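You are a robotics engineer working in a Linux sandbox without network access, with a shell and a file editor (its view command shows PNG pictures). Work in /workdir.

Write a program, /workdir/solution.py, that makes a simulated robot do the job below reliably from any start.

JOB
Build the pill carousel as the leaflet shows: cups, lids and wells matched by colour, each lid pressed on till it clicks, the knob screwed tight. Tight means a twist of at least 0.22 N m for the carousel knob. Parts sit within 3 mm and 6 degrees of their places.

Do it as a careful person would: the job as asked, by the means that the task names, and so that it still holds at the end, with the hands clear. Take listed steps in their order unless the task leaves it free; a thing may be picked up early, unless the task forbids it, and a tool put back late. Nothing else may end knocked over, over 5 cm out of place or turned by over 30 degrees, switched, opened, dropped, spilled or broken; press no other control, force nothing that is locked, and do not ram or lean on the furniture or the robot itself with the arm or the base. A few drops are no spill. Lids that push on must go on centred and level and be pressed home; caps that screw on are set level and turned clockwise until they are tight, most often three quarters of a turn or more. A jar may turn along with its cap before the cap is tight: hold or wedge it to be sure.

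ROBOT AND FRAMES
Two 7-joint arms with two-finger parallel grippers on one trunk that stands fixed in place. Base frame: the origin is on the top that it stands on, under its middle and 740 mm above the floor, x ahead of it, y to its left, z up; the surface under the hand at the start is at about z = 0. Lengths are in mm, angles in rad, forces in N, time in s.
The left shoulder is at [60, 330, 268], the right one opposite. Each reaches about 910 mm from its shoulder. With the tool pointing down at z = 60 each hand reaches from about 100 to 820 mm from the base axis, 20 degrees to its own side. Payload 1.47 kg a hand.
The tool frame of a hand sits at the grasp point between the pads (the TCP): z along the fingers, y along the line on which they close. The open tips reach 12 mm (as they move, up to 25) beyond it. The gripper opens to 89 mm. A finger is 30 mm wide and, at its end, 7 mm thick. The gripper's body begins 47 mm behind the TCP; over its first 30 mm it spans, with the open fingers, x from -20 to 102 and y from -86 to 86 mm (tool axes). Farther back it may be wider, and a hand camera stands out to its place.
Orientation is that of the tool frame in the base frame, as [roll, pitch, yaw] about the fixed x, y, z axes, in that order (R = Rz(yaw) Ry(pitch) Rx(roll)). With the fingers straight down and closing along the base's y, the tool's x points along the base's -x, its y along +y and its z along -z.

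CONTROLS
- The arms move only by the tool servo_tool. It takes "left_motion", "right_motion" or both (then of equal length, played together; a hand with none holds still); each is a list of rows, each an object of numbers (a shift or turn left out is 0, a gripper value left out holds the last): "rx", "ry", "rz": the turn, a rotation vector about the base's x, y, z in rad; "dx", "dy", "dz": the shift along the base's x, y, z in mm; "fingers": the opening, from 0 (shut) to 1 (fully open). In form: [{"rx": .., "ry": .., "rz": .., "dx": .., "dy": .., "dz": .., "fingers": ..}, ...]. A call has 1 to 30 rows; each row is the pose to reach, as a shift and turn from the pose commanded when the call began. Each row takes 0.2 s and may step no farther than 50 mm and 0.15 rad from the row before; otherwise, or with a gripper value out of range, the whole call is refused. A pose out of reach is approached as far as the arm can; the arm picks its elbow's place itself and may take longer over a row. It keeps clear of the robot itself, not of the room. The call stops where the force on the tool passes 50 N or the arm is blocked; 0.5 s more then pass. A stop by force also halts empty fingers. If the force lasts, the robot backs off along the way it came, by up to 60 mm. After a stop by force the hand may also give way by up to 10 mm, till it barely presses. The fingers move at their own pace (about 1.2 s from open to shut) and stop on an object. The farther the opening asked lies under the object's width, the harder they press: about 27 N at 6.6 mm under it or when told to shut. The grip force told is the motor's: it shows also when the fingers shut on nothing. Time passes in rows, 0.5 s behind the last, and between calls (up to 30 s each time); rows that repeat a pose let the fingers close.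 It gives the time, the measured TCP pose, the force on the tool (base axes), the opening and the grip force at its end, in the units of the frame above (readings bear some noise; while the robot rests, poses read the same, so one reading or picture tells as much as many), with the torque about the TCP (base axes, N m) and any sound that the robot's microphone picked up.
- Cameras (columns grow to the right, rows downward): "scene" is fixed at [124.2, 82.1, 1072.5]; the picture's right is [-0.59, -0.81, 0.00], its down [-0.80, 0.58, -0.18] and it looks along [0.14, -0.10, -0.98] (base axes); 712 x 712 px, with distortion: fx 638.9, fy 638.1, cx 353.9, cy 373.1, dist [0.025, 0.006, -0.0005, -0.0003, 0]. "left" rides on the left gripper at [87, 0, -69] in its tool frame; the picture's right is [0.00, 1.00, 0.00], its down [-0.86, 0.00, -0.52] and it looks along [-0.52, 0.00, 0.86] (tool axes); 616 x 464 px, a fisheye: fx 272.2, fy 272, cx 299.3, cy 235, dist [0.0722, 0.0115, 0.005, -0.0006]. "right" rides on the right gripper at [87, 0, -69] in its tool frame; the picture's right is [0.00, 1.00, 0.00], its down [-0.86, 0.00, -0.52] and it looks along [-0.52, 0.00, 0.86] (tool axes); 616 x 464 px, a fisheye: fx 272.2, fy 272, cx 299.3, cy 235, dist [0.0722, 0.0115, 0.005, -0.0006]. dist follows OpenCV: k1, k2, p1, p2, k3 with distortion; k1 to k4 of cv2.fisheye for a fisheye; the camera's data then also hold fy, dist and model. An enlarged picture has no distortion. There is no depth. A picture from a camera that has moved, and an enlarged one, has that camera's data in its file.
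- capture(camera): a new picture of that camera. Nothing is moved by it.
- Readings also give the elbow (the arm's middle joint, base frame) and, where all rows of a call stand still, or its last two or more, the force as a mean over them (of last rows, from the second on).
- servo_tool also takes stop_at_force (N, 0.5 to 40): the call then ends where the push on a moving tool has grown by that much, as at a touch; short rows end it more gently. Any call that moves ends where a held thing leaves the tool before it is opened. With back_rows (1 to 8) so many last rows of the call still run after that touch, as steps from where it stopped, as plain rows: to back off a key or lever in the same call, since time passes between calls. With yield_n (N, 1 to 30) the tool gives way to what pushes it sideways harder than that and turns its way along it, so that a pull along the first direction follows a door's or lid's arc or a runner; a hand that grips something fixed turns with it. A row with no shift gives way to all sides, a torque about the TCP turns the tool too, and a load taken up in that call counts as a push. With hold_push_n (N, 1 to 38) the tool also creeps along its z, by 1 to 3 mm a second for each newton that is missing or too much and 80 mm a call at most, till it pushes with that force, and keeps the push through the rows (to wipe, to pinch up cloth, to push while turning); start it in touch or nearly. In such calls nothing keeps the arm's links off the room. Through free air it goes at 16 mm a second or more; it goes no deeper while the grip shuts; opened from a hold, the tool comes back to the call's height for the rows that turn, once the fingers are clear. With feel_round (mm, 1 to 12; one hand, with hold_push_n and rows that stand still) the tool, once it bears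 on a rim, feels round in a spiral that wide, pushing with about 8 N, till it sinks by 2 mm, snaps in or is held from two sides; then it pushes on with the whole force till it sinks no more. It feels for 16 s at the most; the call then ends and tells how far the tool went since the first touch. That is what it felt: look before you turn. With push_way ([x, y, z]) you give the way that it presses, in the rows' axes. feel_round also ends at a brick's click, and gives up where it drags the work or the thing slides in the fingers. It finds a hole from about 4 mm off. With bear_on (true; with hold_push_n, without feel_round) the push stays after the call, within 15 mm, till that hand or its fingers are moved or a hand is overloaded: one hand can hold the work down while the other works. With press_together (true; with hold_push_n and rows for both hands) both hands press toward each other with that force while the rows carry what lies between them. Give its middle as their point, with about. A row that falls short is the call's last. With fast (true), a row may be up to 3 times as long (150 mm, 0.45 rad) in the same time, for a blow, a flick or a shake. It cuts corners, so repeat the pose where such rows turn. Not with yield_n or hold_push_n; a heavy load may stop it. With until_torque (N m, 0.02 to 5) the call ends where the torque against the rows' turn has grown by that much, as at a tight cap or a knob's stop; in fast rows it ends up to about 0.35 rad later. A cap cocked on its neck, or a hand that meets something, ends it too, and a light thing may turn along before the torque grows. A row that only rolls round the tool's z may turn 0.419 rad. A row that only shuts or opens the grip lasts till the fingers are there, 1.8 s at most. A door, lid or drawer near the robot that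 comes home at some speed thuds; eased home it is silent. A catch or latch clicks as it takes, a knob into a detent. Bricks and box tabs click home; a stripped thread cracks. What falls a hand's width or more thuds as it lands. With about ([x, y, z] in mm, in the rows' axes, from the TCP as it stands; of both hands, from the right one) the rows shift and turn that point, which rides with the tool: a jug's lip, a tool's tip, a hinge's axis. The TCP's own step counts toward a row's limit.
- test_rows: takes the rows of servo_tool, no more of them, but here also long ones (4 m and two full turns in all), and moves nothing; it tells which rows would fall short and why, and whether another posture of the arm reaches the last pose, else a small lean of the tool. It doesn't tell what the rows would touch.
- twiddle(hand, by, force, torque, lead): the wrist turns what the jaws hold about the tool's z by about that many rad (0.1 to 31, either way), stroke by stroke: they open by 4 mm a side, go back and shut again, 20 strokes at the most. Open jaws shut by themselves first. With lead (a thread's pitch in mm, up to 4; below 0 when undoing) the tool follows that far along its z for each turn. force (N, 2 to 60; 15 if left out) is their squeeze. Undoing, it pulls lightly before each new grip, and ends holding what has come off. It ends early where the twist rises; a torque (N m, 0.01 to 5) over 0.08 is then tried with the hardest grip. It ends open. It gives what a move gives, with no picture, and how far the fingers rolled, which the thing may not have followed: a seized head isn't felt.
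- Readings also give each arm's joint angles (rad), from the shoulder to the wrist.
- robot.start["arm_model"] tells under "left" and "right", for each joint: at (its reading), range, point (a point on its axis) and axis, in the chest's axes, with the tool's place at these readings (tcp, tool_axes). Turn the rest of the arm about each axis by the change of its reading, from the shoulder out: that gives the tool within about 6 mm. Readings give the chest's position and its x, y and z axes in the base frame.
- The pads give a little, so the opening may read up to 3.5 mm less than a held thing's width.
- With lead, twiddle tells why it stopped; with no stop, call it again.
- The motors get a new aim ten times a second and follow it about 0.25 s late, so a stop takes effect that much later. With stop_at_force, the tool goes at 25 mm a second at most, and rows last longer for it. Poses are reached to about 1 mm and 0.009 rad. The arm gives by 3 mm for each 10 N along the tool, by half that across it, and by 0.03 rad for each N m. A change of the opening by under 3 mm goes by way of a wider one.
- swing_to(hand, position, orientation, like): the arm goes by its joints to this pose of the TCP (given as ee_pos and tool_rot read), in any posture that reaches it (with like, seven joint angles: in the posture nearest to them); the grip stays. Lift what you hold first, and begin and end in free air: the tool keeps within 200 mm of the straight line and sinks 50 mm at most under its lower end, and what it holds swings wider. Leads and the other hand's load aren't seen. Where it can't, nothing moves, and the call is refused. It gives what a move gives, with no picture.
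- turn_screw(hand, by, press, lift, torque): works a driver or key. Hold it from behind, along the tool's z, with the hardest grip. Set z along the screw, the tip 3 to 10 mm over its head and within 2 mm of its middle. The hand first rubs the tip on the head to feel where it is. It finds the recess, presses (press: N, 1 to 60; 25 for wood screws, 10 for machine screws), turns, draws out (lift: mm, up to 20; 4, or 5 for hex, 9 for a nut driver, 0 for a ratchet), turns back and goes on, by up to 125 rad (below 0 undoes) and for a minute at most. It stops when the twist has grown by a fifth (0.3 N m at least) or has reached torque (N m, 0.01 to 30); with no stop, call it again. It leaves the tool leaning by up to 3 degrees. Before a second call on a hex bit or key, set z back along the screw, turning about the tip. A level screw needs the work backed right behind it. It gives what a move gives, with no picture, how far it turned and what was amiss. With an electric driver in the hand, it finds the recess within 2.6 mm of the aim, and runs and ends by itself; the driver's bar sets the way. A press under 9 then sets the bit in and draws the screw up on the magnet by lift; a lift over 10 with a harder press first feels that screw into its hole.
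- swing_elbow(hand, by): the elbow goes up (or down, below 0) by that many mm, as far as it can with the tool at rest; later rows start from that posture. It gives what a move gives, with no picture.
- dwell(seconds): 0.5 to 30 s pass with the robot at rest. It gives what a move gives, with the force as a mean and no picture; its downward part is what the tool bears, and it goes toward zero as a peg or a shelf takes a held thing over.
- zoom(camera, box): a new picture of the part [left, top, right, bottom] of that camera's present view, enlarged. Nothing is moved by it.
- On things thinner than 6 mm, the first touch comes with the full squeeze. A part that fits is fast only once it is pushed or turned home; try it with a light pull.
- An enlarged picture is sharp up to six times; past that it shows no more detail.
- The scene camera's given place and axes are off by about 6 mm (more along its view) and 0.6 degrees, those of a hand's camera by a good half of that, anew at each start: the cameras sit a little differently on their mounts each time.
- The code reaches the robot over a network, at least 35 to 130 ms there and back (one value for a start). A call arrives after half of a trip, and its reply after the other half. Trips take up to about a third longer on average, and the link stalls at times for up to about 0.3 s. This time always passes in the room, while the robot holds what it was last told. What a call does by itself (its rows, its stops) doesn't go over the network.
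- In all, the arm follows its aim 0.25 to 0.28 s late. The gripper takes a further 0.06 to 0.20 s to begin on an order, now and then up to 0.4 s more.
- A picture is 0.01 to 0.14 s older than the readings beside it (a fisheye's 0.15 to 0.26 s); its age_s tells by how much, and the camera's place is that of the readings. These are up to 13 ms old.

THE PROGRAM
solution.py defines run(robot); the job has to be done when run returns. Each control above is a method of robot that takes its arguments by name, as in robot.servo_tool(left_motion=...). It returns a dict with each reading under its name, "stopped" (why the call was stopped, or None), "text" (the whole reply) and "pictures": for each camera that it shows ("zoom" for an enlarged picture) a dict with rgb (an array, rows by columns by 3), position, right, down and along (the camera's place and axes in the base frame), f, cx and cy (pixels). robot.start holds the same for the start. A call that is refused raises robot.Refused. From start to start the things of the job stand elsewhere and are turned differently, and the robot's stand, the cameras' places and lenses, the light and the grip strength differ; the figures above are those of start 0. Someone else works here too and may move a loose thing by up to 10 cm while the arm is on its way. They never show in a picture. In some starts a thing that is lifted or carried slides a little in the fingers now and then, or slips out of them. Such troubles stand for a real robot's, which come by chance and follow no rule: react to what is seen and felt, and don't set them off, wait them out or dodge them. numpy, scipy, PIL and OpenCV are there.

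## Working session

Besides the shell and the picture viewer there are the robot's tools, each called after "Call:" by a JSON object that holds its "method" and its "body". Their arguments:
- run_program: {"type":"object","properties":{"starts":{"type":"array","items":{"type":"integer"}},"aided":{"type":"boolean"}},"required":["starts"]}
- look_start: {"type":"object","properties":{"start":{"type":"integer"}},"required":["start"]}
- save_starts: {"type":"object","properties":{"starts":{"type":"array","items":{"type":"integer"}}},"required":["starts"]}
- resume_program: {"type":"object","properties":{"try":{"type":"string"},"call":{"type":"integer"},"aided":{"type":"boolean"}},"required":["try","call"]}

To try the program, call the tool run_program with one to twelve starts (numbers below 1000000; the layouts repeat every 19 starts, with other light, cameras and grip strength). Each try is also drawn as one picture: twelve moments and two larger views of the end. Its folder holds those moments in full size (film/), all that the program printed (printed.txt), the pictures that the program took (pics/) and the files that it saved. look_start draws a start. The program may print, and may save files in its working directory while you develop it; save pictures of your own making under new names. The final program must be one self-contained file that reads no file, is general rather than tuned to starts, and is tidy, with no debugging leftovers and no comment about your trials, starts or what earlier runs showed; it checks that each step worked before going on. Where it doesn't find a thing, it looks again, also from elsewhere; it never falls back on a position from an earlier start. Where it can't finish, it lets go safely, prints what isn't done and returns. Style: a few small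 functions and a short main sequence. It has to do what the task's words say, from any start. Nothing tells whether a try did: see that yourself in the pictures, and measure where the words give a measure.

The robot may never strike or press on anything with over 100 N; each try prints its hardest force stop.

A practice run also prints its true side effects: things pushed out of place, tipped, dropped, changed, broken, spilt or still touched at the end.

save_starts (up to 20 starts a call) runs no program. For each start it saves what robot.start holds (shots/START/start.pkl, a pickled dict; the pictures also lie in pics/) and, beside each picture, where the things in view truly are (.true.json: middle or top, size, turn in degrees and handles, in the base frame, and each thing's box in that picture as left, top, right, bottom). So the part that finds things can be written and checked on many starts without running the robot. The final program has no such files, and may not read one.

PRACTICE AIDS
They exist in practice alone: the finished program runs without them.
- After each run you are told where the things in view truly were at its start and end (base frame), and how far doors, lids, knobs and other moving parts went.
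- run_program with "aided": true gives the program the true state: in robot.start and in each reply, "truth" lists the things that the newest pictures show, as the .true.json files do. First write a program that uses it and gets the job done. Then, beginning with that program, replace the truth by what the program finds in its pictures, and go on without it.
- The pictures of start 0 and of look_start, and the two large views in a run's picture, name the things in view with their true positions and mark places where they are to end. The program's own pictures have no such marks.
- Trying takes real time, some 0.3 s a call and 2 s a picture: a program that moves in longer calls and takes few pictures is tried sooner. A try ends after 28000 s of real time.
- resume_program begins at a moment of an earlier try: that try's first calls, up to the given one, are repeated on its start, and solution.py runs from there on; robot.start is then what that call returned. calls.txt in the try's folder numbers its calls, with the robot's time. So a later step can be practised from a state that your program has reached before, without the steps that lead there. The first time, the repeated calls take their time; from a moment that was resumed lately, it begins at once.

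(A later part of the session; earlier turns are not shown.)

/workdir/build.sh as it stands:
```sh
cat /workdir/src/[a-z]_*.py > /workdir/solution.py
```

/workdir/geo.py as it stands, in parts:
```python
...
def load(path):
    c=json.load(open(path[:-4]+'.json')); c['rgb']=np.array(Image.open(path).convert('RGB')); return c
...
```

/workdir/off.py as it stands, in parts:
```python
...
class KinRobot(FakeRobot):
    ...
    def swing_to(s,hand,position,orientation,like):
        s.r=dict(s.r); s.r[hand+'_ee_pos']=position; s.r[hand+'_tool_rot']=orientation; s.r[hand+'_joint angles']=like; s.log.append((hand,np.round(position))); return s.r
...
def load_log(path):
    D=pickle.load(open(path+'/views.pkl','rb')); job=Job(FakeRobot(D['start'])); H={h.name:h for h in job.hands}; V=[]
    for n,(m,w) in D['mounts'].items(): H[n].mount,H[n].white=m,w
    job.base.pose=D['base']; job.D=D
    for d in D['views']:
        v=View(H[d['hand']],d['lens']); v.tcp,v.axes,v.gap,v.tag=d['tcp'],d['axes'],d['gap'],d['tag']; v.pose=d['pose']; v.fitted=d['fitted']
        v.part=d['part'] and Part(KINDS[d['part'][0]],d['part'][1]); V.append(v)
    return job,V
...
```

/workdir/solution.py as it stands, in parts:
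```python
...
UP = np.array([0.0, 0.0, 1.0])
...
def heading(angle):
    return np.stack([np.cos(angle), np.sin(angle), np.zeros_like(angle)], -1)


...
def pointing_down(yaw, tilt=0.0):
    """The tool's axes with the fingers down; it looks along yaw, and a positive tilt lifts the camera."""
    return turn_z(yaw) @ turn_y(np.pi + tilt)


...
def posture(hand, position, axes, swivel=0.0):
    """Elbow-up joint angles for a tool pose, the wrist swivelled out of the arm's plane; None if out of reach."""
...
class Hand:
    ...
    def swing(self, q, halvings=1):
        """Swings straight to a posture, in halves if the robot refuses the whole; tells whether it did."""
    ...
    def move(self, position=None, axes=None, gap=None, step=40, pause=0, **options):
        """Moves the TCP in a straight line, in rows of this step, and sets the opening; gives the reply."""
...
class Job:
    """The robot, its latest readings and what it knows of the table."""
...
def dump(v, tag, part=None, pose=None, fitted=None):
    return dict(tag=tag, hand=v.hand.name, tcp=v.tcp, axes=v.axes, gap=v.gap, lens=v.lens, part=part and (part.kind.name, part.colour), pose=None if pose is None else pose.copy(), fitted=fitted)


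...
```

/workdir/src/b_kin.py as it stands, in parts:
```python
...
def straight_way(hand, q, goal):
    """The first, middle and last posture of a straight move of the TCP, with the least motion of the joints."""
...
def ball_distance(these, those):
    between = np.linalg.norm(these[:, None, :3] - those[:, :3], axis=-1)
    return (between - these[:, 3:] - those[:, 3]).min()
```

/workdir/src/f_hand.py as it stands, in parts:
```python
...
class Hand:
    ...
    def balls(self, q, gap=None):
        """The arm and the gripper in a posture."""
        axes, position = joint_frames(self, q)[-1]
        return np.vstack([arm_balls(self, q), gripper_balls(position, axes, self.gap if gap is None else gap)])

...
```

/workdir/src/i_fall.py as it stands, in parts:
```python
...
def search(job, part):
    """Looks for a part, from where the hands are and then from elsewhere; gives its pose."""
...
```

View /workdir/v/a.png

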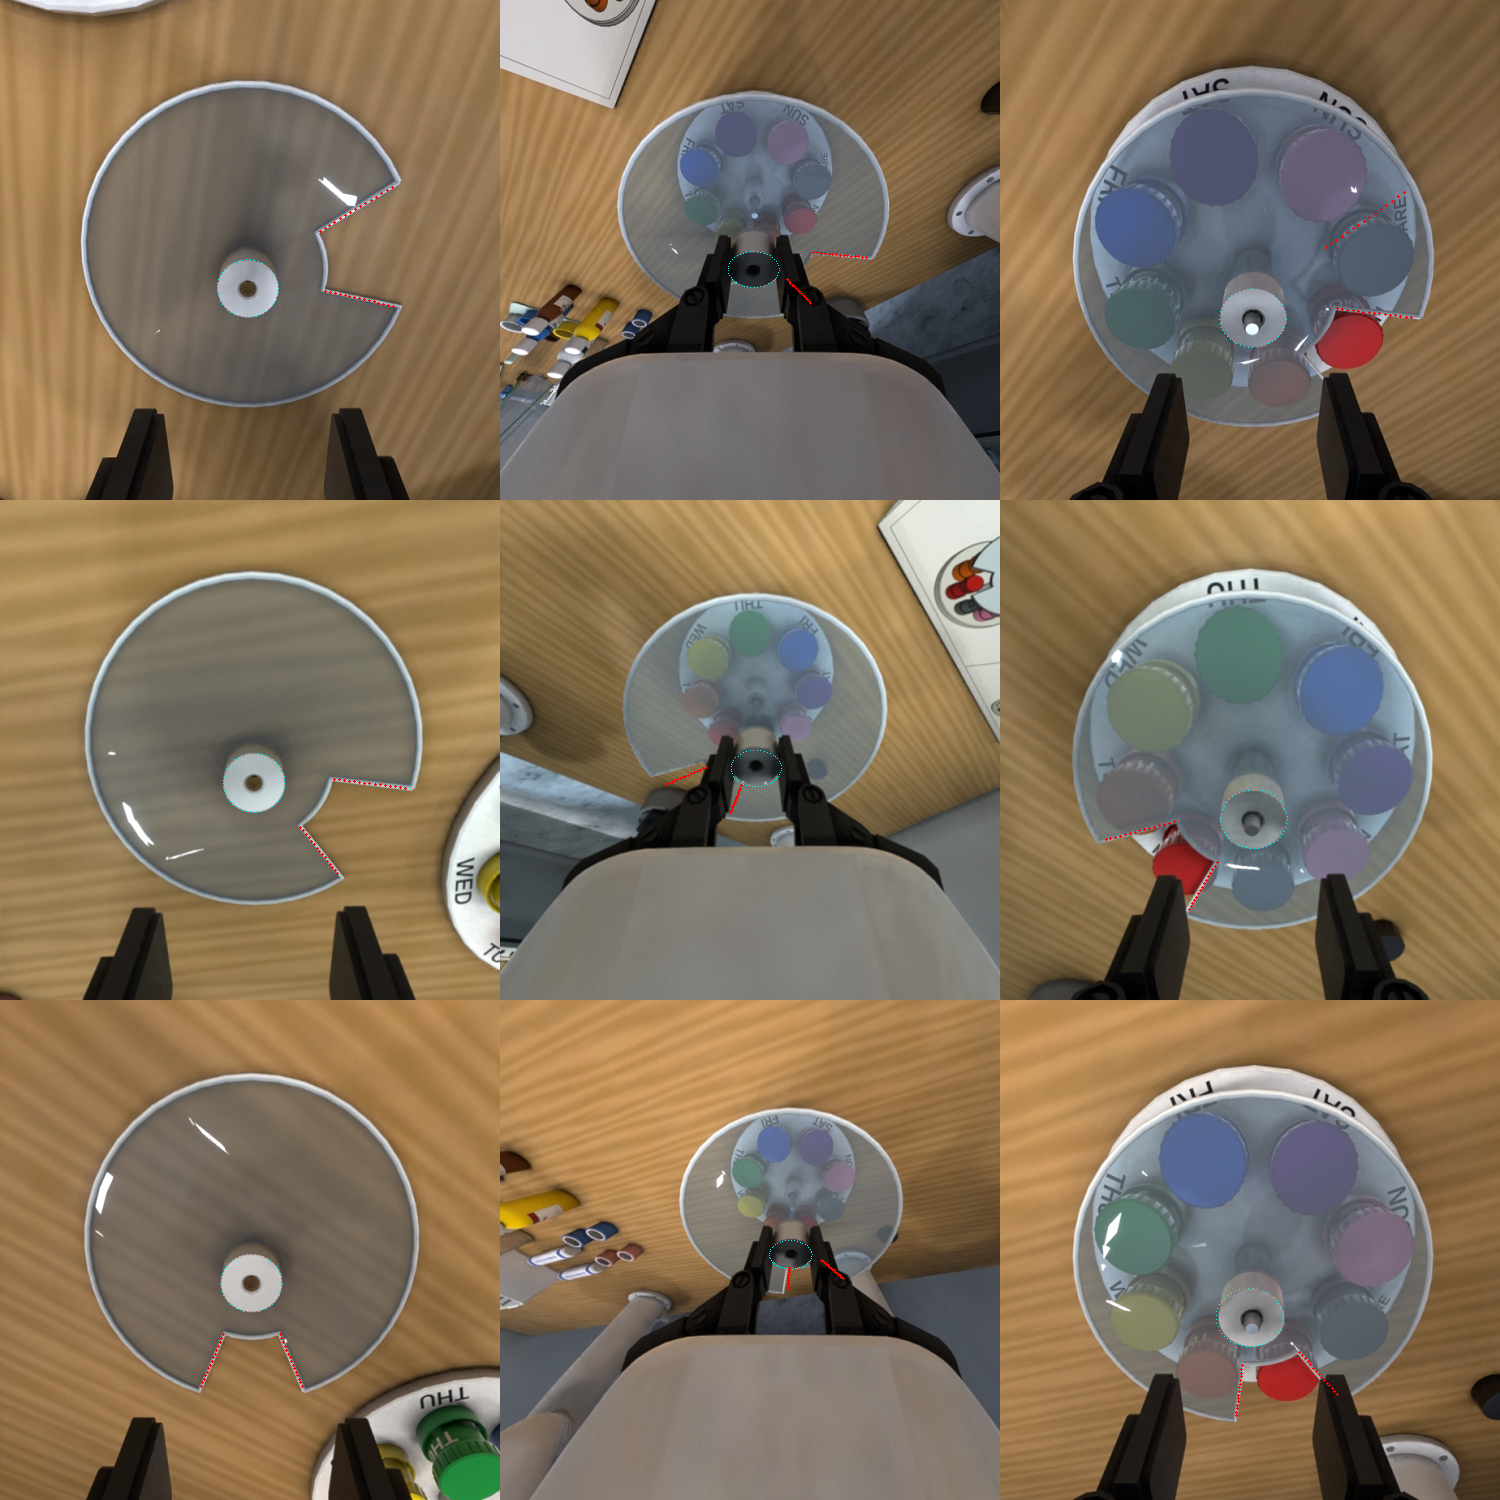

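```bash
cd /workdir; grep -v '^$' runs/038_start45/printed.txt | grep -vE "^     (base|held|in|seated)" | sed 's/grip Grip.*//;s/  */ /g' | cut -c1-190 | awk 'NR<=45' ; echo ......; grep -v '^$' runs/038_start45/printed.txt | sed -n '/state 18/,$p' | sed 's/grip Grip.*//;s/  */ /g;s/array//g' | cut -c1-190 | head -50
```

```text
 mount right [ 0.55 -0.05 2.14 -3.6 0.22 -4.43] [250.03 -20.07 0. -3.14 0. 0. ] [0.84 0.85 0.8 0.88]
 mount left [-0.5 2.43 1.08 -1.41 3.63 -6.88] [249.82 -20.25 0. -3.14 0. 0. ] [0.88 0.9 0.85 0.91]
 found grc:0.67 yec:0.70 orc:0.64 rec:0.42 grc:0.71 pic:0.65 puc:0.69 blc:0.72 grl:0.70 yel:0.74 orl:0.61 rel:0.86 grl:0.72 pil:0.77 pul:0.83 bll:0.60 whs:0.81 whc:0.58 blk:0.76
-- call 49 state 0
98 take the green cup left [307.08 291.59 0. 0. 0. 0. ] (0.87, 0.54) tilt 0.00 gap 33.5 
-- call 67 state 1
129 take the yellow cup left [240.99 131.4 0. 0. 0. 0. ] (0.9, 0.44) tilt 0.00 gap 33.7 
-- call 85 state 2
160 take the orange cup left [301.72 130.06 0. 0. 0. 0. ] (0.87, 0.28) tilt 0.00 gap 33.5 
-- call 103 state 3
AGAIN the left arm has no clear way
218 take the red cup left [ -9.59 216.01 0. 0. 0. 0. ] (0.9, 0.51) tilt -0.45 gap 33.8 
250 take the red cup left [330.8 266.08 0. 1.75 0. 0. ] (0.87, 0.34) tilt 0.00 gap 33.4 
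-- call 136 state 4
AGAIN the grey cup is not where it was
 places [(0.38, array([114., 240., 12.])), (0.32, array([246., 448., 12.])), (0.29, array([174., 448., 12.])), (0.28, array([242., 204., 12.]))]
 refused left 1 [ 2.06 -1.48 0.02 3.01 0.02 1.61 -0.89] [ 1.95 -1.5 0.02 3.01 0.01 1.61 2.04] [ 9.83 210.51 192.61] None
 refused left 0 [ 1.95 -1.49 0.06 3.01 0.05 1.61 0.53] [ 1.95 -1.5 0.02 3.01 0.01 1.61 2.04] [ 9.83 210.51 192.61] None
 refused left 1 [ 1.95 -1.49 0.06 3.01 0.05 1.61 0.53] [ 1.65 -1.5 -0. 3.01 0.05 1.6 1.27] [ 38.17 199.95 193.54] None
 refused left 0 [ 1.84 -1.49 0. 3.01 0.02 1.6 0.95] [ 1.65 -1.5 -0. 3.01 0.05 1.6 1.27] [ 38.17 199.95 193.54] None
AGAIN the left arm has no clear way
 places [(0.44, array([114., 240., 12.])), (0.28, array([-38., -60., 12.])), (0.22, array([ 82., 400., 12.])), (0.22, array([226., 220., 12.]))]
 refused left 1 [ 0.96 -1.25 0.02 2.96 0.02 1.43 0.06] [ 2.11 -1.5 0. 3.01 0. 1.63 -0.88] [ -4.77 222.87 191. ] None
 refused left 0 [ 1.52 -1.38 0.02 2.99 0.02 1.53 -0.43] [ 2.11 -1.5 0. 3.01 0. 1.63 -0.88] [ -4.77 222.87 191. ] None
 refused left 1 [ 1.71 -1.41 0.04 3. 0.03 1.53 -0.61] [ 2.11 -1.5 0. 3.01 0. 1.63 -0.88] [ -4.77 222.87 191. ] None
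 refused left 0 [ 1.89 -1.46 0.04 3.01 0.03 1.58 -0.77] [ 2.11 -1.5 0. 3.01 0. 1.63 -0.88] [ -4.77 222.87 191. ] None
AGAIN the left arm has no clear way
 places [(0.27, array([702., 512., 12.])), (0.25, array([702., 296., 12.])), (0.25, array([702., 348., 12.])), (0.25, array([702., 80., 12.]))]
 silhouette the grey cup 2 [699.19 541.15 0. 1.57 1.57] [0.57 0.8 0.83] inside 0.95 beside 0.63 support 0.24
 silhouette the grey cup 2 [699.24 308.46 0. 1.57 1.58] [0.45 0.79 0.83] inside 0.89 beside 0.50 support 0.24
 silhouette the grey cup 2 [699.04 354.99 0. 1.57 -1.56] [0.59 0.83 0.87] inside 0.98 beside 0.60 support 0.24
 places [(0.31, array([114., 236., 12.])), (0.27, array([702., 512., 12.])), (0.25, array([702., 296., 12.])), (0.25, array([702., 348., 12.]))]
 refused left 1 [-0.7 -0.46 -0.01 2.18 0.01 1.42 0. ] [ 1.44 -1.48 -0. 3.01 -0. 1.61 2.15] [ 76.05 203.45 191. ] None
 refused left 0 [ 0.37 -0.98 -0. 2.6 0. 1.51 1.08] [ 1.44 -1.48 -0. 3.01 -0. 1.61 2.15] [ 76.05 203.45 191. ] None
 refused left 1 [ 0.35 -0.46 0.02 2.17 0.01 1.42 1.07] [ 1.44 -1.48 -0. 3.01 -0. 1.61 2.15] [ 76.05 203.45 191. ] None
 refused left 0 [ 0.84 -0.97 0.04 2.59 0.04 1.52 1.58] [ 1.44 -1.48 -0. 3.01 -0. 1.61 2.15] [ 76.05 203.45 191. ] None
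AGAIN the left arm has no clear way
 places [(0.31, array([110., 236., 12.])), (0.15, array([ -6., -92., 12.])), (0.14, array([250., 76., 12.])), (0.12, array([ 26., 400., 12.]))]
 refused left 1 [ 0.84 -0.96 0.04 2.59 0.04 1.52 1.58] [ 1.48 -1.49 -0. 3.01 0. 1.62 2.19] [ 72.15 203.33 191. ] None
 refused left 0 [ 1.15 -1.23 0.03 2.8 0.02 1.57 1.87] [ 1.48 -1.49 -0. 3.01 0. 1.62 2.19] [ 72.15 203.33 191. ] None
 refused left 1 [ 1.13 -0.46 0.05 2.17 0.02 1.42 1.85] [ 1.48 -1.49 -0. 3.01 0. 1.62 2.19] [ 72.15 203.33 191. ] None
 refused left 0 [ 1.24 -0.98 0.06 2.6 0.04 1.52 1.97] [ 1.48 -1.49 -0. 3.01 0. 1.62 2.19] [ 72.15 203.33 191. ] None
AGAIN the left arm has no clear way
 places [(0.39, array([110., 236., 12.])), (0.18, array([ 26., -64., 12.])), (0.14, array([-130., -120., 12.])), (0.14, array([ 58., 404., 12.]))]
 refused left 1 [ 1.24 -0.98 0.06 2.6 0.04 1.52 1.97] [ 1.48 -1.49 -0. 3.01 -0. 1.62 2.18] [ 71.85 203.67 191. ] None
......
-- call 816 state 18
 > 1607.4 servo_tool right hand out of reach, approached as far as the arm can: row 17 (row 17: the arm would meet the robot's body; short by 4.0 mm and 0.0 rad)
 > 1609.7 servo_tool right hand out of reach, approached as far as the arm can: row 2 (row 2: the arm would meet the robot's body; short by 7.0 mm and 0.0 rad)
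 > 1610.5 servo_tool right hand out of reach, approached as far as the arm can: row 1 (row 1: the arm would meet the robot's body; short by 4.0 mm and 0.0 rad)
1612 take the black knob right [ 29.3 -236.12 0. 0. 0. 0. ] (0.79, 0.05) tilt -0.45 gap 0.1 
AGAIN the black knob is not in the fingers
 places [(0.55, ([ 30., -240., 12.])), (0.44, ([154., -84., 70.])), (0.43, ([178., -76., 40.])), (0.42, ([202., -68., 12.]))]
 silhouette the black knob 3 [168.79 -58.86 10.98 0.37 -1.38] [0.34 0.41 0.38] inside -0.25 beside 0.02 support 0.29
 silhouette the black knob 3 [179.82 -82.11 0. 1.57 0.66] [0.3 0.54 0.51] inside -0.11 beside 0.05 support 0.29
 silhouette the black knob 3 [175.69 -78.52 0. 1.57 0.66] [0.28 0.41 0.44] inside -0.17 beside 0.05 support 0.27
 places [(0.56, ([ 30., -240., 12.])), (0.3, ([202., -68., 12.])), (0.29, ([154., -84., 70.])), (0.27, ([178., -76., 40.]))]
 places [(0.58, ([ 30., -240., 12.])), (0.24, ([202., -68., 12.])), (0.24, ([154., -84., 70.])), (0.22, ([178., -76., 40.]))]
 places [(0.65, ([ 30., -236., 12.])), (0.21, ([ 666., -584., 12.])), (0.2, ([ 286., -584., 12.])), (0.18, ([ 354., -584., 12.]))]
 places [(0.67, ([ 30., -236., 12.])), (0.26, ([ 50., -584., 12.])), (0.26, ([ 106., -584., 12.])), (0.26, ([ 146., -584., 12.]))]
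AGAIN the right arm has no clear way
 places [(0.2, ([ 34., -236., 12.])), (0.17, ([ 682., -228., 12.])), (0.16, ([ 702., -532., 12.])), (0.16, ([ 246., -584., 12.]))]
 places [(0.36, ([ 34., -236., 12.])), (0.16, ([ 682., -228., 12.])), (0.16, ([ 702., -532., 12.])), (0.16, ([698., 8., 12.]))]
 places [(0.55, ([ 30., -236., 12.])), (0.34, ([ 574., -584., 12.])), (0.28, ([ 10., -584., 12.])), (0.28, ([ 134., -584., 12.]))]
AGAIN the right arm has no clear way
 places [(0.12, ([-46., -52., 12.]))]
 places [(0.2, ([ 30., -236., 12.])), (0.17, ([ 702., -532., 12.])), (0.17, ([ 682., -228., 12.])), (0.16, ([ 702., -364., 12.]))]
 places [(0.36, ([ 30., -236., 12.])), (0.16, ([ 702., -532., 12.])), (0.16, ([ 682., -228., 12.])), (0.16, ([ 702., -364., 12.]))]
 places [(0.55, ([ 34., -236., 12.])), (0.33, ([ 114., -584., 12.])), (0.31, ([ 18., -584., 12.])), (0.29, ([ 362., -584., 12.]))]
AGAIN the right arm has no clear way
 places [(0.35, ([ 246., -584., 12.])), (0.31, ([ 166., -584., 12.])), (0.28, ([ 122., -584., 12.])), (0.26, ([ 30., -228., 12.]))]
 places [(0.33, ([ 166., -584., 12.])), (0.33, ([ 246., -584., 12.])), (0.33, ([ 34., -232., 12.])), (0.31, ([ 122., -584., 12.]))]
 places [(0.41, ([ 34., -232., 12.])), (0.33, ([ 166., -584., 12.])), (0.33, ([ 246., -584., 12.])), (0.31, ([ 122., -584., 12.]))]
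 places [(0.48, ([ 38., -236., 12.])), (0.41, ([ 166., -584., 12.])), (0.4, ([ 126., -584., 12.])), (0.36, ([ 582., -584., 12.]))]
 places [(0.53, ([ 34., -232., 12.])), (0.41, ([ 166., -584., 12.])), (0.4, ([ 122., -584., 12.])), (0.36, ([ 586., -584., 12.]))]
AGAIN the black knob is not to be found
 places [(0.25, ([694., 100., 12.])), (0.16, ([402., 408., 12.])), (0.14, ([686., -52., 12.]))]
 silhouette the black knob 3 [400.02 429.84 0. 0. 0. ] [1.04 1.07 0.6 ] inside -0.03 beside 0.02 support 0.49
 places [(0.25, ([694., 100., 12.])), (0.2, ([ 34., -236., 12.])), (0.17, ([ 702., -532., 12.])), (0.16, ([402., 408., 12.]))]
 places [(0.36, ([ 30., -236., 12.])), (0.23, ([690., 104., 12.])), (0.16, ([ 702., -532., 12.])), (0.16, ([402., 408., 12.]))]
 places [(0.52, ([ 30., -236., 12.])), (0.34, ([ 134., -584., 12.])), (0.32, ([ 286., -584., 12.])), (0.32, ([ 62., -584., 12.]))]
AGAIN the right arm has no clear way
 places [(0.37, ([ 30., -236., 12.])), (0.13, ([-46., 52., 12.])), (0.12, ([-98., 52., 12.]))]
 places [(0.43, ([ 30., -236., 12.])), (0.18, ([ 702., -532., 12.])), (0.17, ([ 682., -228., 12.])), (0.15, ([ 702., -424., 12.]))]
 places [(0.49, ([ 30., -236., 12.])), (0.17, ([ 702., -532., 12.])), (0.17, ([698., 8., 12.])), (0.16, ([ 682., -228., 12.]))]
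 places [(0.57, ([ 30., -236., 12.])), (0.3, ([ 562., -584., 12.])), (0.29, ([ 286., -584., 12.])), (0.26, ([ 254., -584., 12.]))]
 places [(0.61, ([ 30., -236., 12.])), (0.32, ([ 146., -584., 12.])), (0.27, ([ 290., -584., 12.])), (0.27, ([ 18., -584., 12.]))]
AGAIN the right arm has no clear way
 places [(0.42, ([ 258., -584., 12.])), (0.4, ([ 30., -232., 12.])), (0.4, ([ 206., -584., 12.])), (0.36, ([ 34., -584., 12.]))]
AGAIN the right arm has no clear way
 places [(0.46, ([ 266., -584., 12.])), (0.38, ([ 334., -584., 12.])), (0.38, ([ 38., -240., 12.])), (0.36, ([ 98., -584., 12.]))]
 places [(0.43, ([ 30., -236., 12.])), (0.41, ([ 262., -584., 12.])), (0.38, ([ 98., -584., 12.])), (0.34, ([ 58., -584., 12.]))]
AGAIN the right arm has no clear way
TROUBLE the black knob could not be fitted: the right arm has no clear way
END 2418.9 2379.459345817566 18
```

```bash
cd /workdir; ls runs/038_start45 runs/038_start45/film | grep -v state_; grep -B3 "no clear way" runs/038_start51/printed.txt | cut -c1-200; cat runs/038_start*/printed.txt | grep -c refused
```

```text
runs/038_start45:
calls.txt
film
film.png
pics
printed.txt
solution.py
views.pkl

runs/038_start45/film:
00_0s.png
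01_64s.png
02_124s.png
03_217s.png
04_353s.png
05_547s.png
06_883s.png
07_1093s.png
08_1346s.png
09_1657s.png
10_2040s.png
11_2419s.png
  refused left 0 [ 0.92  0.37  0.29  1.75 -0.04  1.02  1.5 ] [ 0.92  0.6   0.53  1.49 -0.06  1.04  1.91] [ 169.33 -291.23  175.  ] None
  refused left 1 [ 1.2  -0.46 -0.    2.17 -0.    1.42  1.5 ] [ 0.92  0.6   0.53  1.49 -0.06  1.04  1.91] [ 169.33 -291.23  175.  ] None
  refused left 0 [ 1.19  0.07  0.13  1.82 -0.02  1.24  1.7 ] [ 0.92  0.6   0.53  1.49 -0.06  1.04  1.91] [ 169.33 -291.23  175.  ] None
AGAIN the left arm has no clear way
30
```

```bash
cd /workdir; export OMP_NUM_THREADS=1; grep -i -m3 "refus" runs/038_start45/calls.txt | cut -c1-400; head -3 runs/038_start45/calls.txt | cut -c1-300; grep -h "would meet" runs/0[23]*/printed.txt | wc -l; grep -l "would meet" runs/*/printed.txt; grep -h "refused .* 0 " runs/03*/printed.txt | sed 's/  */ /g' | cut -c1-150 | head -30; python - <<'E'
from off import *
job,V=load_log('runs/038_start45'); print(job.hands[0].limits.T)
E
```

```text
1 3.9 s swing_to
2 7.5 s swing_to
3 10.2 s swing_to
6
runs/003_start17/printed.txt
runs/007_start10/printed.txt
runs/029_start26/printed.txt
runs/034_start38/printed.txt
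runs/038_start45/printed.txt
runs/038_start54/printed.txt
 refused right 0 [ 1.14 0.46 -1.35 2.21 0.1 1.8 2.69] [ 1.12 0.12 -1.45 2.2 0.02 1.65 1.52] [ 314.32 -419.52 180.71] the blue lid
 refused left 0 [ 0.02 -0.03 0.89 2.56 -0.42 1.69 1.38] [-0.51 0.44 1.85 2.46 -0.86 1.82 2.85] [273.7 161.09 175. ] the grey cup
 refused left 0 [-0.08 -0. 0.86 2.31 -0.43 1.62 2.11] [-0.51 0.44 1.85 2.46 -0.86 1.82 2.85] [273.7 161.09 175. ] the grey cup
 refused left 0 [ 1.95 -1.49 0.06 3.01 0.05 1.61 0.53] [ 1.95 -1.5 0.02 3.01 0.01 1.61 2.04] [ 9.83 210.51 192.61] None
 refused left 0 [ 1.84 -1.49 0. 3.01 0.02 1.6 0.95] [ 1.65 -1.5 -0. 3.01 0.05 1.6 1.27] [ 38.17 199.95 193.54] None
 refused left 0 [ 1.52 -1.38 0.02 2.99 0.02 1.53 -0.43] [ 2.11 -1.5 0. 3.01 0. 1.63 -0.88] [ -4.77 222.87 191. ] None
 refused left 0 [ 1.89 -1.46 0.04 3.01 0.03 1.58 -0.77] [ 2.11 -1.5 0. 3.01 0. 1.63 -0.88] [ -4.77 222.87 191. ] None
 refused left 0 [ 0.37 -0.98 -0. 2.6 0. 1.51 1.08] [ 1.44 -1.48 -0. 3.01 -0. 1.61 2.15] [ 76.05 203.45 191. ] None
 refused left 0 [ 0.84 -0.97 0.04 2.59 0.04 1.52 1.58] [ 1.44 -1.48 -0. 3.01 -0. 1.61 2.15] [ 76.05 203.45 191. ] None
 refused left 0 [ 1.15 -1.23 0.03 2.8 0.02 1.57 1.87] [ 1.48 -1.49 -0. 3.01 0. 1.62 2.19] [ 72.15 203.33 191. ] None
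 refused left 0 [ 1.24 -0.98 0.06 2.6 0.04 1.52 1.97] [ 1.48 -1.49 -0. 3.01 0. 1.62 2.19] [ 72.15 203.33 191. ] None
 refused left 0 [ 1.28 -1.24 0.07 2.81 0.06 1.57 2.02] [ 1.48 -1.49 -0. 3.01 -0. 1.62 2.18] [ 71.85 203.67 191. ] None
 refused left 0 [ 1.44 -0.97 0.01 2.59 -0.01 1.52 2.1 ] [ 1.48 -1.49 -0. 3.01 -0. 1.62 2.18] [ 71.85 203.67 191. ] None
 refused left 0 [ 0.92 0.37 0.29 1.75 -0.04 1.02 1.5 ] [ 0.92 0.6 0.53 1.49 -0.06 1.04 1.91] [ 169.33 -291.23 175. ] None
 refused left 0 [ 1.19 0.07 0.13 1.82 -0.02 1.24 1.7 ] [ 0.92 0.6 0.53 1.49 -0.06 1.04 1.91] [ 169.33 -291.23 175. ] None
 refused left 0 [ 1.27 -1.02 0.04 2.6 0.02 1.55 0.43] [ 1.99 -1.57 -0. 3.02 -0. 1.68 0.61] [ 13.24 225.06 191. ] None
 refused left 0 [ 1.57 -1.01 0.05 2.6 0.04 1.55 0.47] [ 1.99 -1.57 -0. 3.02 -0. 1.68 0.61] [ 13.24 225.06 191. ] None
[[-3.05 -2.02 -3.05 -0.05 -3.05 -1.66 -3.05]
 [ 3.05  2.06  3.05  3.16  3.05  3.11  3.05]]
```

```bash
cd /workdir; export OMP_NUM_THREADS=1; cat > t34.py <<'E'
from off import *
job,V=load_log('runs/038_start45'); R,L=job.hands
def terms(h,q,gap=47):
    b=h.balls(np.array(q,float),gap); b[:33,3]+=8
    D=np.linalg.norm(b[:,None,:3]-b[:,:3],axis=-1)-b[:,3:]-b[:,3]
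    A=D[27:,:12]; B=D[18:27,:9]
    i=np.unravel_index(A.argmin(),A.shape); j=np.unravel_index(B.argmin(),B.shape)
    return 'hand-base %.0f (%d,%d)  fore-base %.0f (%d,%d) other %.0f'%(A.min()+8,i[0]+27,i[1],B.min()+4,j[0]+18,j[1],ball_distance(b,h.other.balls(h.other.rest)))
for q in ([1.95,-1.5,0.02,3.01,0.01,1.61,2.04],[1.65,-1.5,0,3.01,0.05,1.6,1.27],[2.11,-1.5,0,3.01,0,1.63,-0.88],[1.44,-1.48,0,3.01,0,1.61,2.15],[1.99,-1.57,0,3.02,0,1.68,0.61],[-0.51,0.44,1.85,2.46,-0.86,1.82,2.85]):
    print('refused',terms(L,q))
print('ok',terms(L,[2.06,-1.48,0.02,3.01,0.02,1.61,-0.89]),terms(L,[1.95,-1.49,0.06,3.01,0.05,1.61,0.53]))
for f in ('038_start45','038_start54'):
  job,V=load_log('runs/'+f)
  for m in job.D['moves']:
    name,t,shift,turn,n,opt,p0,q0,p1,q1,stopped,F=m
    h=job.hands[name=='left']
    if np.hypot(*(p1-h.shoulder)[:2])<150: print(f,name,t,p1,q1,'short %.1f'%np.linalg.norm(p0+shift-p1),terms(h,q1))
E
python t34.py | cut -c1-220; grep -h "would meet" runs/038_start54/printed.txt runs/034_start38/printed.txt | cut -c1-220
```

```text
refused hand-base 13 (55,4)  fore-base 56 (23,8) other 378
refused hand-base 12 (55,3)  fore-base 58 (23,8) other 371
refused hand-base 16 (43,4)  fore-base 58 (23,8) other 389
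refused hand-base 16 (55,4)  fore-base 58 (23,8) other 392
refused hand-base 7 (58,4)  fore-base 56 (23,8) other 354
refused hand-base 85 (55,5)  fore-base 75 (22,8) other 181
ok hand-base 19 (44,4)  fore-base 56 (23,8) other 385 hand-base 16 (58,4)  fore-base 54 (23,8) other 342
038_start45 left 212.0 [ -7.3 211.6  88.3] [ 2.02 -0.57  0.08  2.96  0.04  1.2  -0.04] short 0.1 hand-base 61 (58,2)  fore-base 60 (23,8) other 301
038_start45 left 214.7 [-10.8 213.6  73.7] [ 2.02 -0.51  0.1   2.98  0.05  1.13 -0.03] short 0.6 hand-base 62 (45,0)  fore-base 56 (23,8) other 301
038_start45 left 216.8 [-11.4 214.2  48.8] [ 2.02 -0.41  0.11  3.    0.06  0.99 -0.03] short 0.9 hand-base 62 (58,1)  fore-base 51 (23,8) other 300
038_start45 left 218.2 [-11.4 214.3  48.8] [ 2.02 -0.41  0.11  3.    0.06  0.99 -0.03] short 0.9 hand-base 61 (58,1)  fore-base 51 (23,8) other 300
038_start45 left 220.2 [-11.3 213.8 174.1] [ 2.04 -0.76  0.06  2.81  0.04  1.55 -0.02] short 1.0 hand-base 64 (45,1)  fore-base 88 (23,8) other 324
038_start45 left 647.6 [115.2 232.   88.4] [ 1.6  -0.83 -0.65  3.02 -0.4   1.33  0.38] short 0.1 hand-base 37 (58,2)  fore-base 70 (24,3) other 311
038_start45 left 650.4 [115.6 231.4  74.3] [ 1.62 -0.77 -0.7   3.04 -0.43  1.26  0.38] short 0.2 hand-base 40 (45,0)  fore-base 66 (24,3) other 312
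038_start45 left 652.4 [115.7 230.5  49.6] [ 1.64 -0.64 -0.76  3.06 -0.46  1.11  0.36] short 1.1 hand-base 39 (58,1)  fore-base 61 (24,3) other 314
038_start45 left 653.8 [115.4 230.9  49.4] [ 1.64 -0.64 -0.76  3.06 -0.46  1.11  0.36] short 0.6 hand-base 39 (58,1)  fore-base 60 (24,3) other 315
038_start45 left 655.8 [115.4 231.  175.6] [ 1.62 -1.   -0.5   2.85 -0.26  1.68  0.41] short 0.8 hand-base 34 (58,3)  fore-base 108 (23,3) other 313
038_start45 right 1061.0 [ 156.1 -275.4   88.4] [ 0.34 -0.5   0.31  2.94  0.07  1.28 -0.17] short 0.7 hand-base 31 (45,0)  fore-base 49 (23,8) other 153
038_start45 right 1065.2 [ 155.8 -277.5   45.2] [ 0.31 -0.32  0.33  2.98  0.05  1.06 -0.14] short 0.6 hand-base 34 (45,0)  fore-base 40 (23,8) other 170
038_start45 right 1066.6 [ 155.  -277.3   31.1] [ 0.3  -0.25  0.34  2.99  0.03  0.99 -0.12] short 0.5 hand-base 39 (45,0)  fore-base 39 (23,8) other 173
038_start45 right 1068.5 [ 155.  -277.3   31.1] [ 0.3  -0.25  0.34  2.99  0.03  0.99 -0.12] short 0.5 hand-base 40 (45,0)  fore-base 39 (23,8) other 173
038_start45 right 1070.7 [ 155.5 -277.   175.5] [ 0.35 -0.73  0.25  2.8   0.04  1.65 -0.22] short 0.5 hand-base 33 (45,1)  fore-base 77 (23,8) other 146
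038_start45 right 1374.6 [ 137.6 -429.5   88.3] [-1.   -0.64  0.21  3.    0.06  1.22 -0.2 ] short 0.5 hand-base 47 (45,0)  fore-base 45 (23,8) other 293
038_start45 right 1378.7 [ 135.9 -432.7   45.6] [-1.02 -0.45  0.22  3.04  0.04  0.98 -0.18] short 0.4 hand-base 52 (58,1)  fore-base 37 (23,8) other 299
038_start45 right 1380.1 [ 136.1 -432.5   31.3] [-1.03 -0.37  0.23  3.05  0.03  0.9  -0.16] short 0.8 hand-base 52 (58,1)  fore-base 36 (23,8) other 302
038_start45 right 1382.1 [ 136.1 -432.4   31.3] [-1.03 -0.37  0.23  3.05  0.03  0.9  -0.16] short 0.8 hand-base 51 (58,1)  fore-base 36 (23,8) other 302
038_start45 right 1384.3 [ 136.  -432.9  175.7] [-1.03 -0.83  0.18  2.83  0.04  1.58 -0.25] short 0.7 hand-base 51 (45,1)  fore-base 76 (23,8) other 288
038_start45 right 1607.4 [  28.  -234.   112.2] [ 2.69 -1.09 -0.78  3.   -0.53  1.59  0.45] short 23.9 hand-base 26 (58,2)  fore-base 74 (23,3) other 223
038_start45 right 1609.7 [  28.1 -234.2  111.1] [ 2.69 -1.09 -0.78  3.   -0.53  1.59  0.45] short 57.8 hand-base 25 (58,2)  fore-base 74 (23,3) other 223
038_start45 right 1610.5 [  28.1 -234.1  111.1] [ 2.69 -1.09 -0.78  3.   -0.53  1.59  0.45] short 76.8 hand-base 25 (58,2)  fore-base 74 (23,3) other 223
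038_start45 right 1611.9 [  28.2 -234.2  110.3] [ 2.69 -1.08 -0.79  3.   -0.53  1.59  0.45] short 76.0 hand-base 25 (58,2)  fore-base 73 (23,3) other 224
038_start45 right 1613.3 [  28.2 -234.2  110.3] [ 2.69 -1.08 -0.79  3.   -0.54  1.59  0.45] short 76.0 hand-base 25 (58,2)  fore-base 73 (23,3) other 224
038_start45 right 1615.5 [  28.8 -233.8  250.5] [ 2.65 -1.09 -0.44  2.66 -0.22  1.95  0.39] short 75.5 hand-base 25 (45,3)  fore-base 139 (22,8) other 240
038_start54 left 199.9 [171.4 312.   87.8] [ 0.23 -0.7  -0.17  3.04 -0.06  1.25  0.16] short 0.9 hand-base 35 (45,0)  fore-base 58 (25,3) other 344
038_start54 left 202.7 [169.3 314.7  73.9] [ 0.22 -0.66 -0.18  3.06 -0.07  1.19  0.15] short 0.6 hand-base 33 (45,0)  fore-base 51 (25,3) other 351
038_start54 left 204.8 [169.6 314.8  48.9] [ 0.23 -0.54 -0.19  3.09 -0.07  1.04  0.14] short 0.7 hand-base 36 (58,1)  fore-base 44 (25,3) other 359
038_start54 left 206.0 [169.1 314.8  49.7] [ 0.22 -0.56 -0.19  3.1  -0.08  1.04  0.13] short 0.5 hand-base 35 (58,1)  fore-base 42 (25,3) other 359
038_start54 left 207.2 [168.4 315.1  97.1] [ 0.21 -0.76 -0.16  3.04 -0.07  1.31  0.14] short 77.9 hand-base 33 (58,2)  fore-base 59 (25,3) other 345
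038_start54 left 272.4 [169.  247.2  87.7] [ 1.44 -1.27 -0.97  3.05 -0.8   1.51  0.65] short 0.6 hand-base 33 (29,3)  fore-base 62 (23,3) other 262
038_start54 left 275.2 [166.6 250.5  73.5] [ 1.41 -1.24 -1.02  3.08 -0.85  1.48  0.63] short 0.7 hand-base 23 (29,3)  fore-base 55 (23,3) other 270
038_start54 left 277.3 [166.9 250.6  49. ] [ 1.42 -1.16 -1.14  3.11 -0.97  1.37  0.64] short 0.9 hand-base 13 (29,3)  fore-base 50 (23,3) other 278
038_start54 left 278.7 [166.9 250.6  49.1] [ 1.41 -1.16 -1.14  3.11 -0.97  1.37  0.64] short 1.0 hand-base 13 (29,3)  fore-base 50 (23,3) other 279
038_start54 left 280.8 [166.7 249.6 174.5] [ 1.52 -1.35 -0.68  2.88 -0.51  1.76  0.67] short 1.2 hand-base 29 (58,3)  fore-base 100 (23,3) other 252
038_start54 right 592.3 [ 124.6 -195.6   44.8] [ 1.13 -0.33 -0.04  2.96  0.01  0.96  0.04] short 0.5 hand-base 74 (58,1)  fore-base 67 (23,8) other 196
038_start54 right 593.8 [ 124.6 -196.2   30.4] [ 1.13 -0.26 -0.03  2.97  0.01  0.88  0.04] short 0.8 hand-base 73 (58,1)  fore-base 66 (23,8) other 201
038_start54 right 595.2 [ 124.6 -195.9   30.6] [ 1.13 -0.26 -0.03  2.97  0.01  0.88  0.04] short 0.5 hand-base 74 (58,1)  fore-base 66 (23,8) other 201
038_start54 right 597.4 [ 125.4 -195.3  176.2] [ 1.12 -0.7  -0.03  2.77  0.    1.53  0.06] short 1.5 hand-base 76 (33,1)  fore-base 100 (23,8) other 168
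   > 207.2 servo_tool left hand out of reach, approached as far as the arm can: row 3 (row 3: the arm would meet the robot's body; short by 6.0 mm and 0.0 rad)
   > 109.4 servo_tool right hand out of reach, approached as far as the arm can: row 4 (row 4: the arm would meet the robot's body; short by 30.0 mm and 0.0 rad)
```

```bash
cd /workdir; cat > exp_self.py <<'E'


def run(robot):
    job = Job(robot)
    hand = job.hands[0]
    job.room.clutter = job.room.clutter[:1]
    rng = np.random.default_rng(1)
    out = []
    way = heading(0.1)
    centre = hand.shoulder * (1, 1, 0)
    for gap in (48, 89):
        hand.move(gap=gap, pause=3)
        for look in np.radians(np.arange(-150, 151, 30)):
            q = posture(hand, centre + 290 * way + 250 * UP, pointing_down(0.1 + np.pi + look))
            hand.swing(q)
            here, axes0, q0 = hand.position, hand.axes, hand.joints
            for z, tilt in product((30, 60, 100, 140, 175, 210), (-0.6, -0.3, 0, 0.3, 0.6) if gap < 60 else (0,)):
                axes = pointing_down(0.1 + np.pi + look, tilt)
                turn = Rotation.from_matrix(axes @ axes0.T).as_rotvec()
                radii = np.linspace(260, 50, 29)
                rows = [dict(zip(('dx', 'dy', 'dz', 'rx', 'ry', 'rz'), np.r_[centre + r * way + z * UP - here, turn].tolist())) for r in radii]
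                try:
                    text = robot.test_rows(right_motion=rows)['text']
                except robot.Refused as e:
                    text = 'REFUSED ' + str(e)
                out.append(dict(gap=gap, look=look, z=z, tilt=tilt, q0=q0, radii=radii, text=text))
    for o in out[:400:57]: print(o['gap'], o['look'], o['z'], o['tilt'], o['text'][:700])
    try:
        hand.job.robot.swing_to(hand='right', position=(centre + 110 * way + 190 * UP).tolist(), orientation=Rotation.from_matrix(pointing_down(1.6)).as_euler('xyz').tolist())
    except robot.Refused as e:
        print('REFUSAL', e)
    pickle.dump(out, open('self.pkl', 'wb'))
E
sh build.sh; cat exp_self.py >> solution.py; python -c "import ast;ast.parse(open('solution.py').read());print('ok')"
```

```text
ok
```

Call:
{"method": "run_program", "body": {"starts": [0], "aided": true}}

```text
start 0: the program ran to its end; ended at 82 s after 421 calls; force stops 0; side effects: none; picture: runs/039_start0/film.png
truly, at the start (base frame, mm): carousel base middle [345.0, -71.0, 50.0], turned -92.0 degrees; red pill cup middle [139.0, 234.0, 21.0], turned 34.0 degrees; orange pill cup middle [453.0, 241.0, 21.0], turned 56.0 degrees; yellow pill cup middle [427.0, 150.0, 21.0], turned -79.0 degrees; green pill cup middle [333.0, 305.0, 21.0], turned 80.0 degrees; blue pill cup middle [303.0, 86.0, 21.0], turned -69.0 degrees; purple pill cup middle [187.0, 19.0, 21.0], turned -49.0 degrees; pink pill cup middle [339.0, 230.0, 21.0], turned -120.0 degrees; grey pill cup middle [205.0, 177.0, 21.0], turned -68.0 degrees; spacer sleeve middle [426.0, 72.0, 26.0], turned -103.0 degrees; carousel cover middle [651.0, 213.0, 13.0], turned 114.0 degrees; red cup lid middle [321.0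, -248.0, 7.0], turned -90.0 degrees; orange cup lid middle [259.0, -318.0, 7.0], turned 105.0 degrees; yellow cup lid middle [387.0, -228.0, 7.0], turned -67.0 degrees; green cup lid middle [226.0, -246.0, 7.0], turned -155.0 degrees; blue cup lid middle [271.0, -391.0, 7.0], turned 24.0 degrees
truly, at the end (base frame, mm): carousel base middle [345.0, -71.0, 50.0], turned -92.0 degrees; red pill cup middle [139.0, 234.0, 21.0], turned 34.0 degrees; orange pill cup middle [453.0, 241.0, 21.0], turned 56.0 degrees; yellow pill cup middle [427.0, 150.0, 21.0], turned -79.0 degrees; green pill cup middle [333.0, 305.0, 21.0], turned 80.0 degrees; blue pill cup middle [303.0, 86.0, 21.0], turned -69.0 degrees; purple pill cup middle [187.0, 19.0, 21.0], turned -49.0 degrees; pink pill cup middle [339.0, 230.0, 21.0], turned -120.0 degrees; grey pill cup middle [205.0, 177.0, 21.0], turned -68.0 degrees; spacer sleeve middle [426.0, 72.0, 26.0], turned -103.0 degrees; carousel cover middle [651.0, 213.0, 13.0], turned 114.0 degrees; red cup lid middle [321.0, -248.0, 7.0], turned -90.0 degrees; orange cup lid middle [259.0, -318.0, 7.0], turned 105.0 degrees; yellow cup lid middle [387.0, -228.0, 7.0], turned -67.0 degrees; green cup lid middle [226.0, -246.0, 7.0], turned -155.0 degrees; blue cup lid middle [271.0, -391.0, 7.0], turned 24.0 degrees
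48 -2.6179938779914944 30 -0.6 right hand would fall short: row 1, 2, 3, 4, 5, 6, 7, 8, 9, 10, 11, 12, 13, 14, 15, 16, 17, 18, 19, 20, 21, 22, 23, 24, 25, 26, 27, 28, 29 (row 1: the arm would meet the robot's body; short by 76.0 mm and 0.209 rad; no clear posture reaches the last pose from here)
48 -2.0943951023931953 210 0 right hand would fall short: row 19, 20, 21, 22, 23, 24, 25, 26, 27, 28, 29 (row 19: the arm would meet the robot's body; short by 5.0 mm and 0.0 rad; no clear posture reaches the last pose from here)
48 -1.0471975511965976 175 0.6 right hand would fall short: row 17, 18, 19, 20, 21, 22, 23, 24, 25, 26, 27, 28, 29 (row 17: the arm would meet the robot's body; short by 5.0 mm and 0.0 rad; no clear posture reaches the last pose from here)
48 0.0 175 -0.3 right hand would fall short: row 23, 24, 25, 26, 27, 28, 29 (row 23: the arm would meet the robot's body; short by 5.0 mm and 0.0 rad; no clear posture reaches the last pose from here)
48 1.0471975511965976 140 0.3 right hand would fall short: row 18, 19, 20, 21, 22, 23, 24, 25, 26, 27, 28, 29 (row 18: joint 2, 4 at its end (1 is at the shoulder); short by 10.0 mm and 0.0 rad; no clear posture reaches the last pose from here)
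48 2.0943951023931953 140 -0.6 right hand would fall short: row 16, 17, 18, 19, 20, 21, 22, 23, 24, 25, 26, 27, 28, 29 (row 16: the arm would meet the robot's body; short by 3.0 mm and 0.0 rad; no clear posture reaches the last pose from here)
89 -1.5707963267948966 30 0 right hand would fall short: row 13, 14, 15, 16, 17, 18, 19, 20, 21, 22, 23, 24, 25, 26, 27, 28, 29 (row 13: joint 4 at its end (1 is at the shoulder); short by 7.0 mm and 0.0 rad; no clear posture reaches the last pose from here)
REFUSAL it found no way there; nothing moved
```

```bash
cd /workdir; export OMP_NUM_THREADS=1; cat > t35.py <<'E'
from off import *
import re
job,V=load_log('runs/038_start45'); h=job.hands[0]
O=pickle.load(open('runs/039_start0/self.pkl','rb')); way=heading(0.1); centre=h.shoulder*(1,1,0)
S=[]
for o in O:
    m=re.search(r'\(row (\d+): (.*?); short by ([\d.]+) mm and ([\d.]+)',o['text'])
    if not m: print(o['text'][:100]); continue
    row,why,short=int(m[1]),m[2],float(m[3])
    if row==1 or 'body' not in why: continue
    r=o['radii'][row-1]+short
    axes=pointing_down(0.1+np.pi+o['look'],o['tilt'])
    q=posture(h,centre+260*way+o['z']*UP,axes)
    if q is None: continue
    h.limits=h.limits*2; w=straight_way(h,q,centre+r*way+o['z']*UP); h.limits=h.limits/2
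    if not w: continue
    S.append((o,r,w[-1]))
pickle.dump([(o['gap'],o['look'],o['z'],o['tilt'],r,q) for o,r,q in S],open('self_q.pkl','wb'))
print(len(S))
for o,r,q in S:
    if o['tilt'] not in (0,-0.6) or o['gap']>60 or o['look']<-0.1: continue
    b=h.balls(q,o['gap']); b[:33,3]+=8
    D=np.linalg.norm(b[:,None,:3]-b[:,:3],axis=-1)-b[:,3:]-b[:,3]
    A=D[27:,:12]; B=D[18:27,:9]
    i=np.unravel_index(A.argmin(),A.shape); j=np.unravel_index(B.argmin(),B.shape)
    print('%4.0f %3d %4.1f r %3.0f'%(np.degrees(o['look']),o['z'],o['tilt'],r),'hb %.0f (%d,%d)  fb %.0f (%d,%d)'%(A.min()+8,i[0]+27,i[1],B.min()+4,j[0]+18,j[1]),q[[1,3,5]])
E
python t35.py
```

```text
260
   0  30 -0.6 r  96 hb 35 (45,0)  fb 55 (23,8) [-0.27  3.03  0.99]
   0  60 -0.6 r 106 hb 34 (45,0)  fb 63 (23,8) [-0.38  2.98  1.14]
   0 100 -0.6 r 105 hb 34 (33,0)  fb 69 (23,8) [-0.55  2.94  1.35]
   0 140 -0.6 r  94 hb 20 (33,1)  fb 74 (23,8) [-0.72  2.91  1.55]
   0 140  0.0 r 128 hb 10 (58,2)  fb 19 (25,3) [-1.57  3.17  1.54]
   0 175 -0.6 r  94 hb 25 (45,1)  fb 87 (23,8) [-0.78  2.84  1.68]
   0 175  0.0 r 128 hb 9 (58,3)  fb 49 (23,8) [-1.51  3.06  1.59]
   0 210 -0.6 r  90 hb 17 (33,2)  fb 100 (23,8) [-0.83  2.76  1.81]
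   0 210  0.0 r 122 hb 12 (58,3)  fb 67 (23,8) [-1.49  2.96  1.67]
  30  30 -0.6 r 112 hb 34 (46,0)  fb 45 (25,3) [0.47 3.   1.01]
  30  60 -0.6 r 120 hb 33 (45,0)  fb 55 (25,3) [0.65 2.95 1.19]
  30 100 -0.6 r 119 hb 34 (45,0)  fb 9 (23,8) [-0.84  2.91  1.4 ]
  30 140 -0.6 r 108 hb 20 (45,1)  fb 21 (23,8) [-0.99  2.88  1.59]
  30 140  0.0 r 131 hb 20 (58,2)  fb 21 (25,3) [-1.54  3.17  1.51]
  30 175 -0.6 r 106 hb 6 (56,5)  fb 38 (23,8) [-1.04  2.82  1.7 ]
  30 175  0.0 r 128 hb 13 (58,3)  fb 49 (23,8) [-1.51  3.06  1.59]
  30 210 -0.6 r 104 hb -8 (55,5)  fb 56 (23,8) [-1.07  2.75  1.8 ]
  30 210  0.0 r 122 hb 16 (58,3)  fb 67 (23,8) [-1.49  2.96  1.67]
  60  30 -0.6 r 120 hb -24 (27,5)  fb -40 (24,6) [-0.79  3.04  1.05]
  60  60 -0.6 r 124 hb -11 (27,5)  fb -24 (24,6) [-0.93  3.02  1.21]
  60 100 -0.6 r 122 hb 8 (28,5)  fb -11 (23,8) [-1.08  2.99  1.4 ]
  60 140 -0.6 r 113 hb 19 (46,1)  fb 4 (23,8) [-1.21  2.95  1.57]
  60 140  0.0 r 128 hb 13 (56,2)  fb 19 (25,3) [-1.57  3.17  1.54]
  60 175 -0.6 r 112 hb 4 (56,5)  fb 22 (23,8) [-1.25  2.89  1.67]
  60 175  0.0 r 115 hb 4 (55,2)  fb 46 (23,8) [-1.6   3.08  1.67]
  60 210 -0.6 r 110 hb -11 (55,5)  fb 40 (23,8) [-1.27  2.81  1.75]
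  60 210  0.0 r 130 hb 13 (55,4)  fb 68 (23,8) [-1.44  2.95  1.63]
  90  30 -0.6 r 152 hb -43 (27,5)  fb -64 (25,5) [-0.93  3.1   0.92]
  90  60 -0.6 r 140 hb -37 (27,5)  fb -52 (24,6) [-1.11  3.13  1.16]
  90 100 -0.6 r 140 hb -21 (28,5)  fb -33 (23,8) [-1.28  3.1   1.35]
  90 100  0.0 r 146 hb -0 (27,3)  fb -5 (25,3) [-1.41  3.26  1.29]
  90 140 -0.6 r 138 hb 1 (29,5)  fb -15 (23,8) [-1.38  3.05  1.48]
  90 140  0.0 r 144 hb 16 (55,2)  fb 26 (25,3) [-1.43  3.15  1.42]
  90 175 -0.6 r 126 hb 5 (55,2)  fb 2 (23,8) [-1.48  2.99  1.62]
  90 175  0.0 r 134 hb 9 (55,2)  fb 50 (23,8) [-1.47  3.06  1.55]
  90 210 -0.6 r 134 hb 6 (55,4)  fb 24 (23,8) [-1.44  2.9   1.63]
  90 210  0.0 r 144 hb 20 (55,3)  fb 71 (23,8) [-1.36  2.93  1.56]
 120  30 -0.6 r 200 hb -53 (27,5)  fb -93 (24,6) [-0.86  3.21  0.54]
 120 100 -0.6 r 154 hb -44 (29,5)  fb -67 (23,8) [-1.59  3.3   1.45]
 120 140 -0.6 r 150 hb -34 (29,5)  fb -43 (23,8) [-1.73  3.22  1.55]
 120 140  0.0 r 126 hb 12 (56,2)  fb 19 (25,3) [-1.58  3.18  1.55]
 120 175 -0.6 r 145 hb -12 (29,5)  fb -20 (23,8) [-1.77  3.14  1.6 ]
 120 175  0.0 r 124 hb 8 (59,5)  fb 48 (23,8) [-1.53  3.07  1.61]
 120 210 -0.6 r 154 hb 18 (29,5)  fb 4 (23,8) [-1.7   3.04  1.55]
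 120 210  0.0 r 136 hb 18 (59,5)  fb 69 (23,8) [-1.4   2.94  1.6 ]
 150 100  0.0 r 154 hb 5 (27,3)  fb 1 (25,3) [-1.32  3.24  1.22]
 150 140  0.0 r 148 hb 5 (59,2)  fb 28 (25,3) [-1.39  3.14  1.39]
 150 175  0.0 r 148 hb -1 (59,4)  fb 53 (23,8) [-1.37  3.04  1.47]
 150 210  0.0 r 140 hb -11 (59,4)  fb 70 (23,8) [-1.38  2.94  1.58]
```

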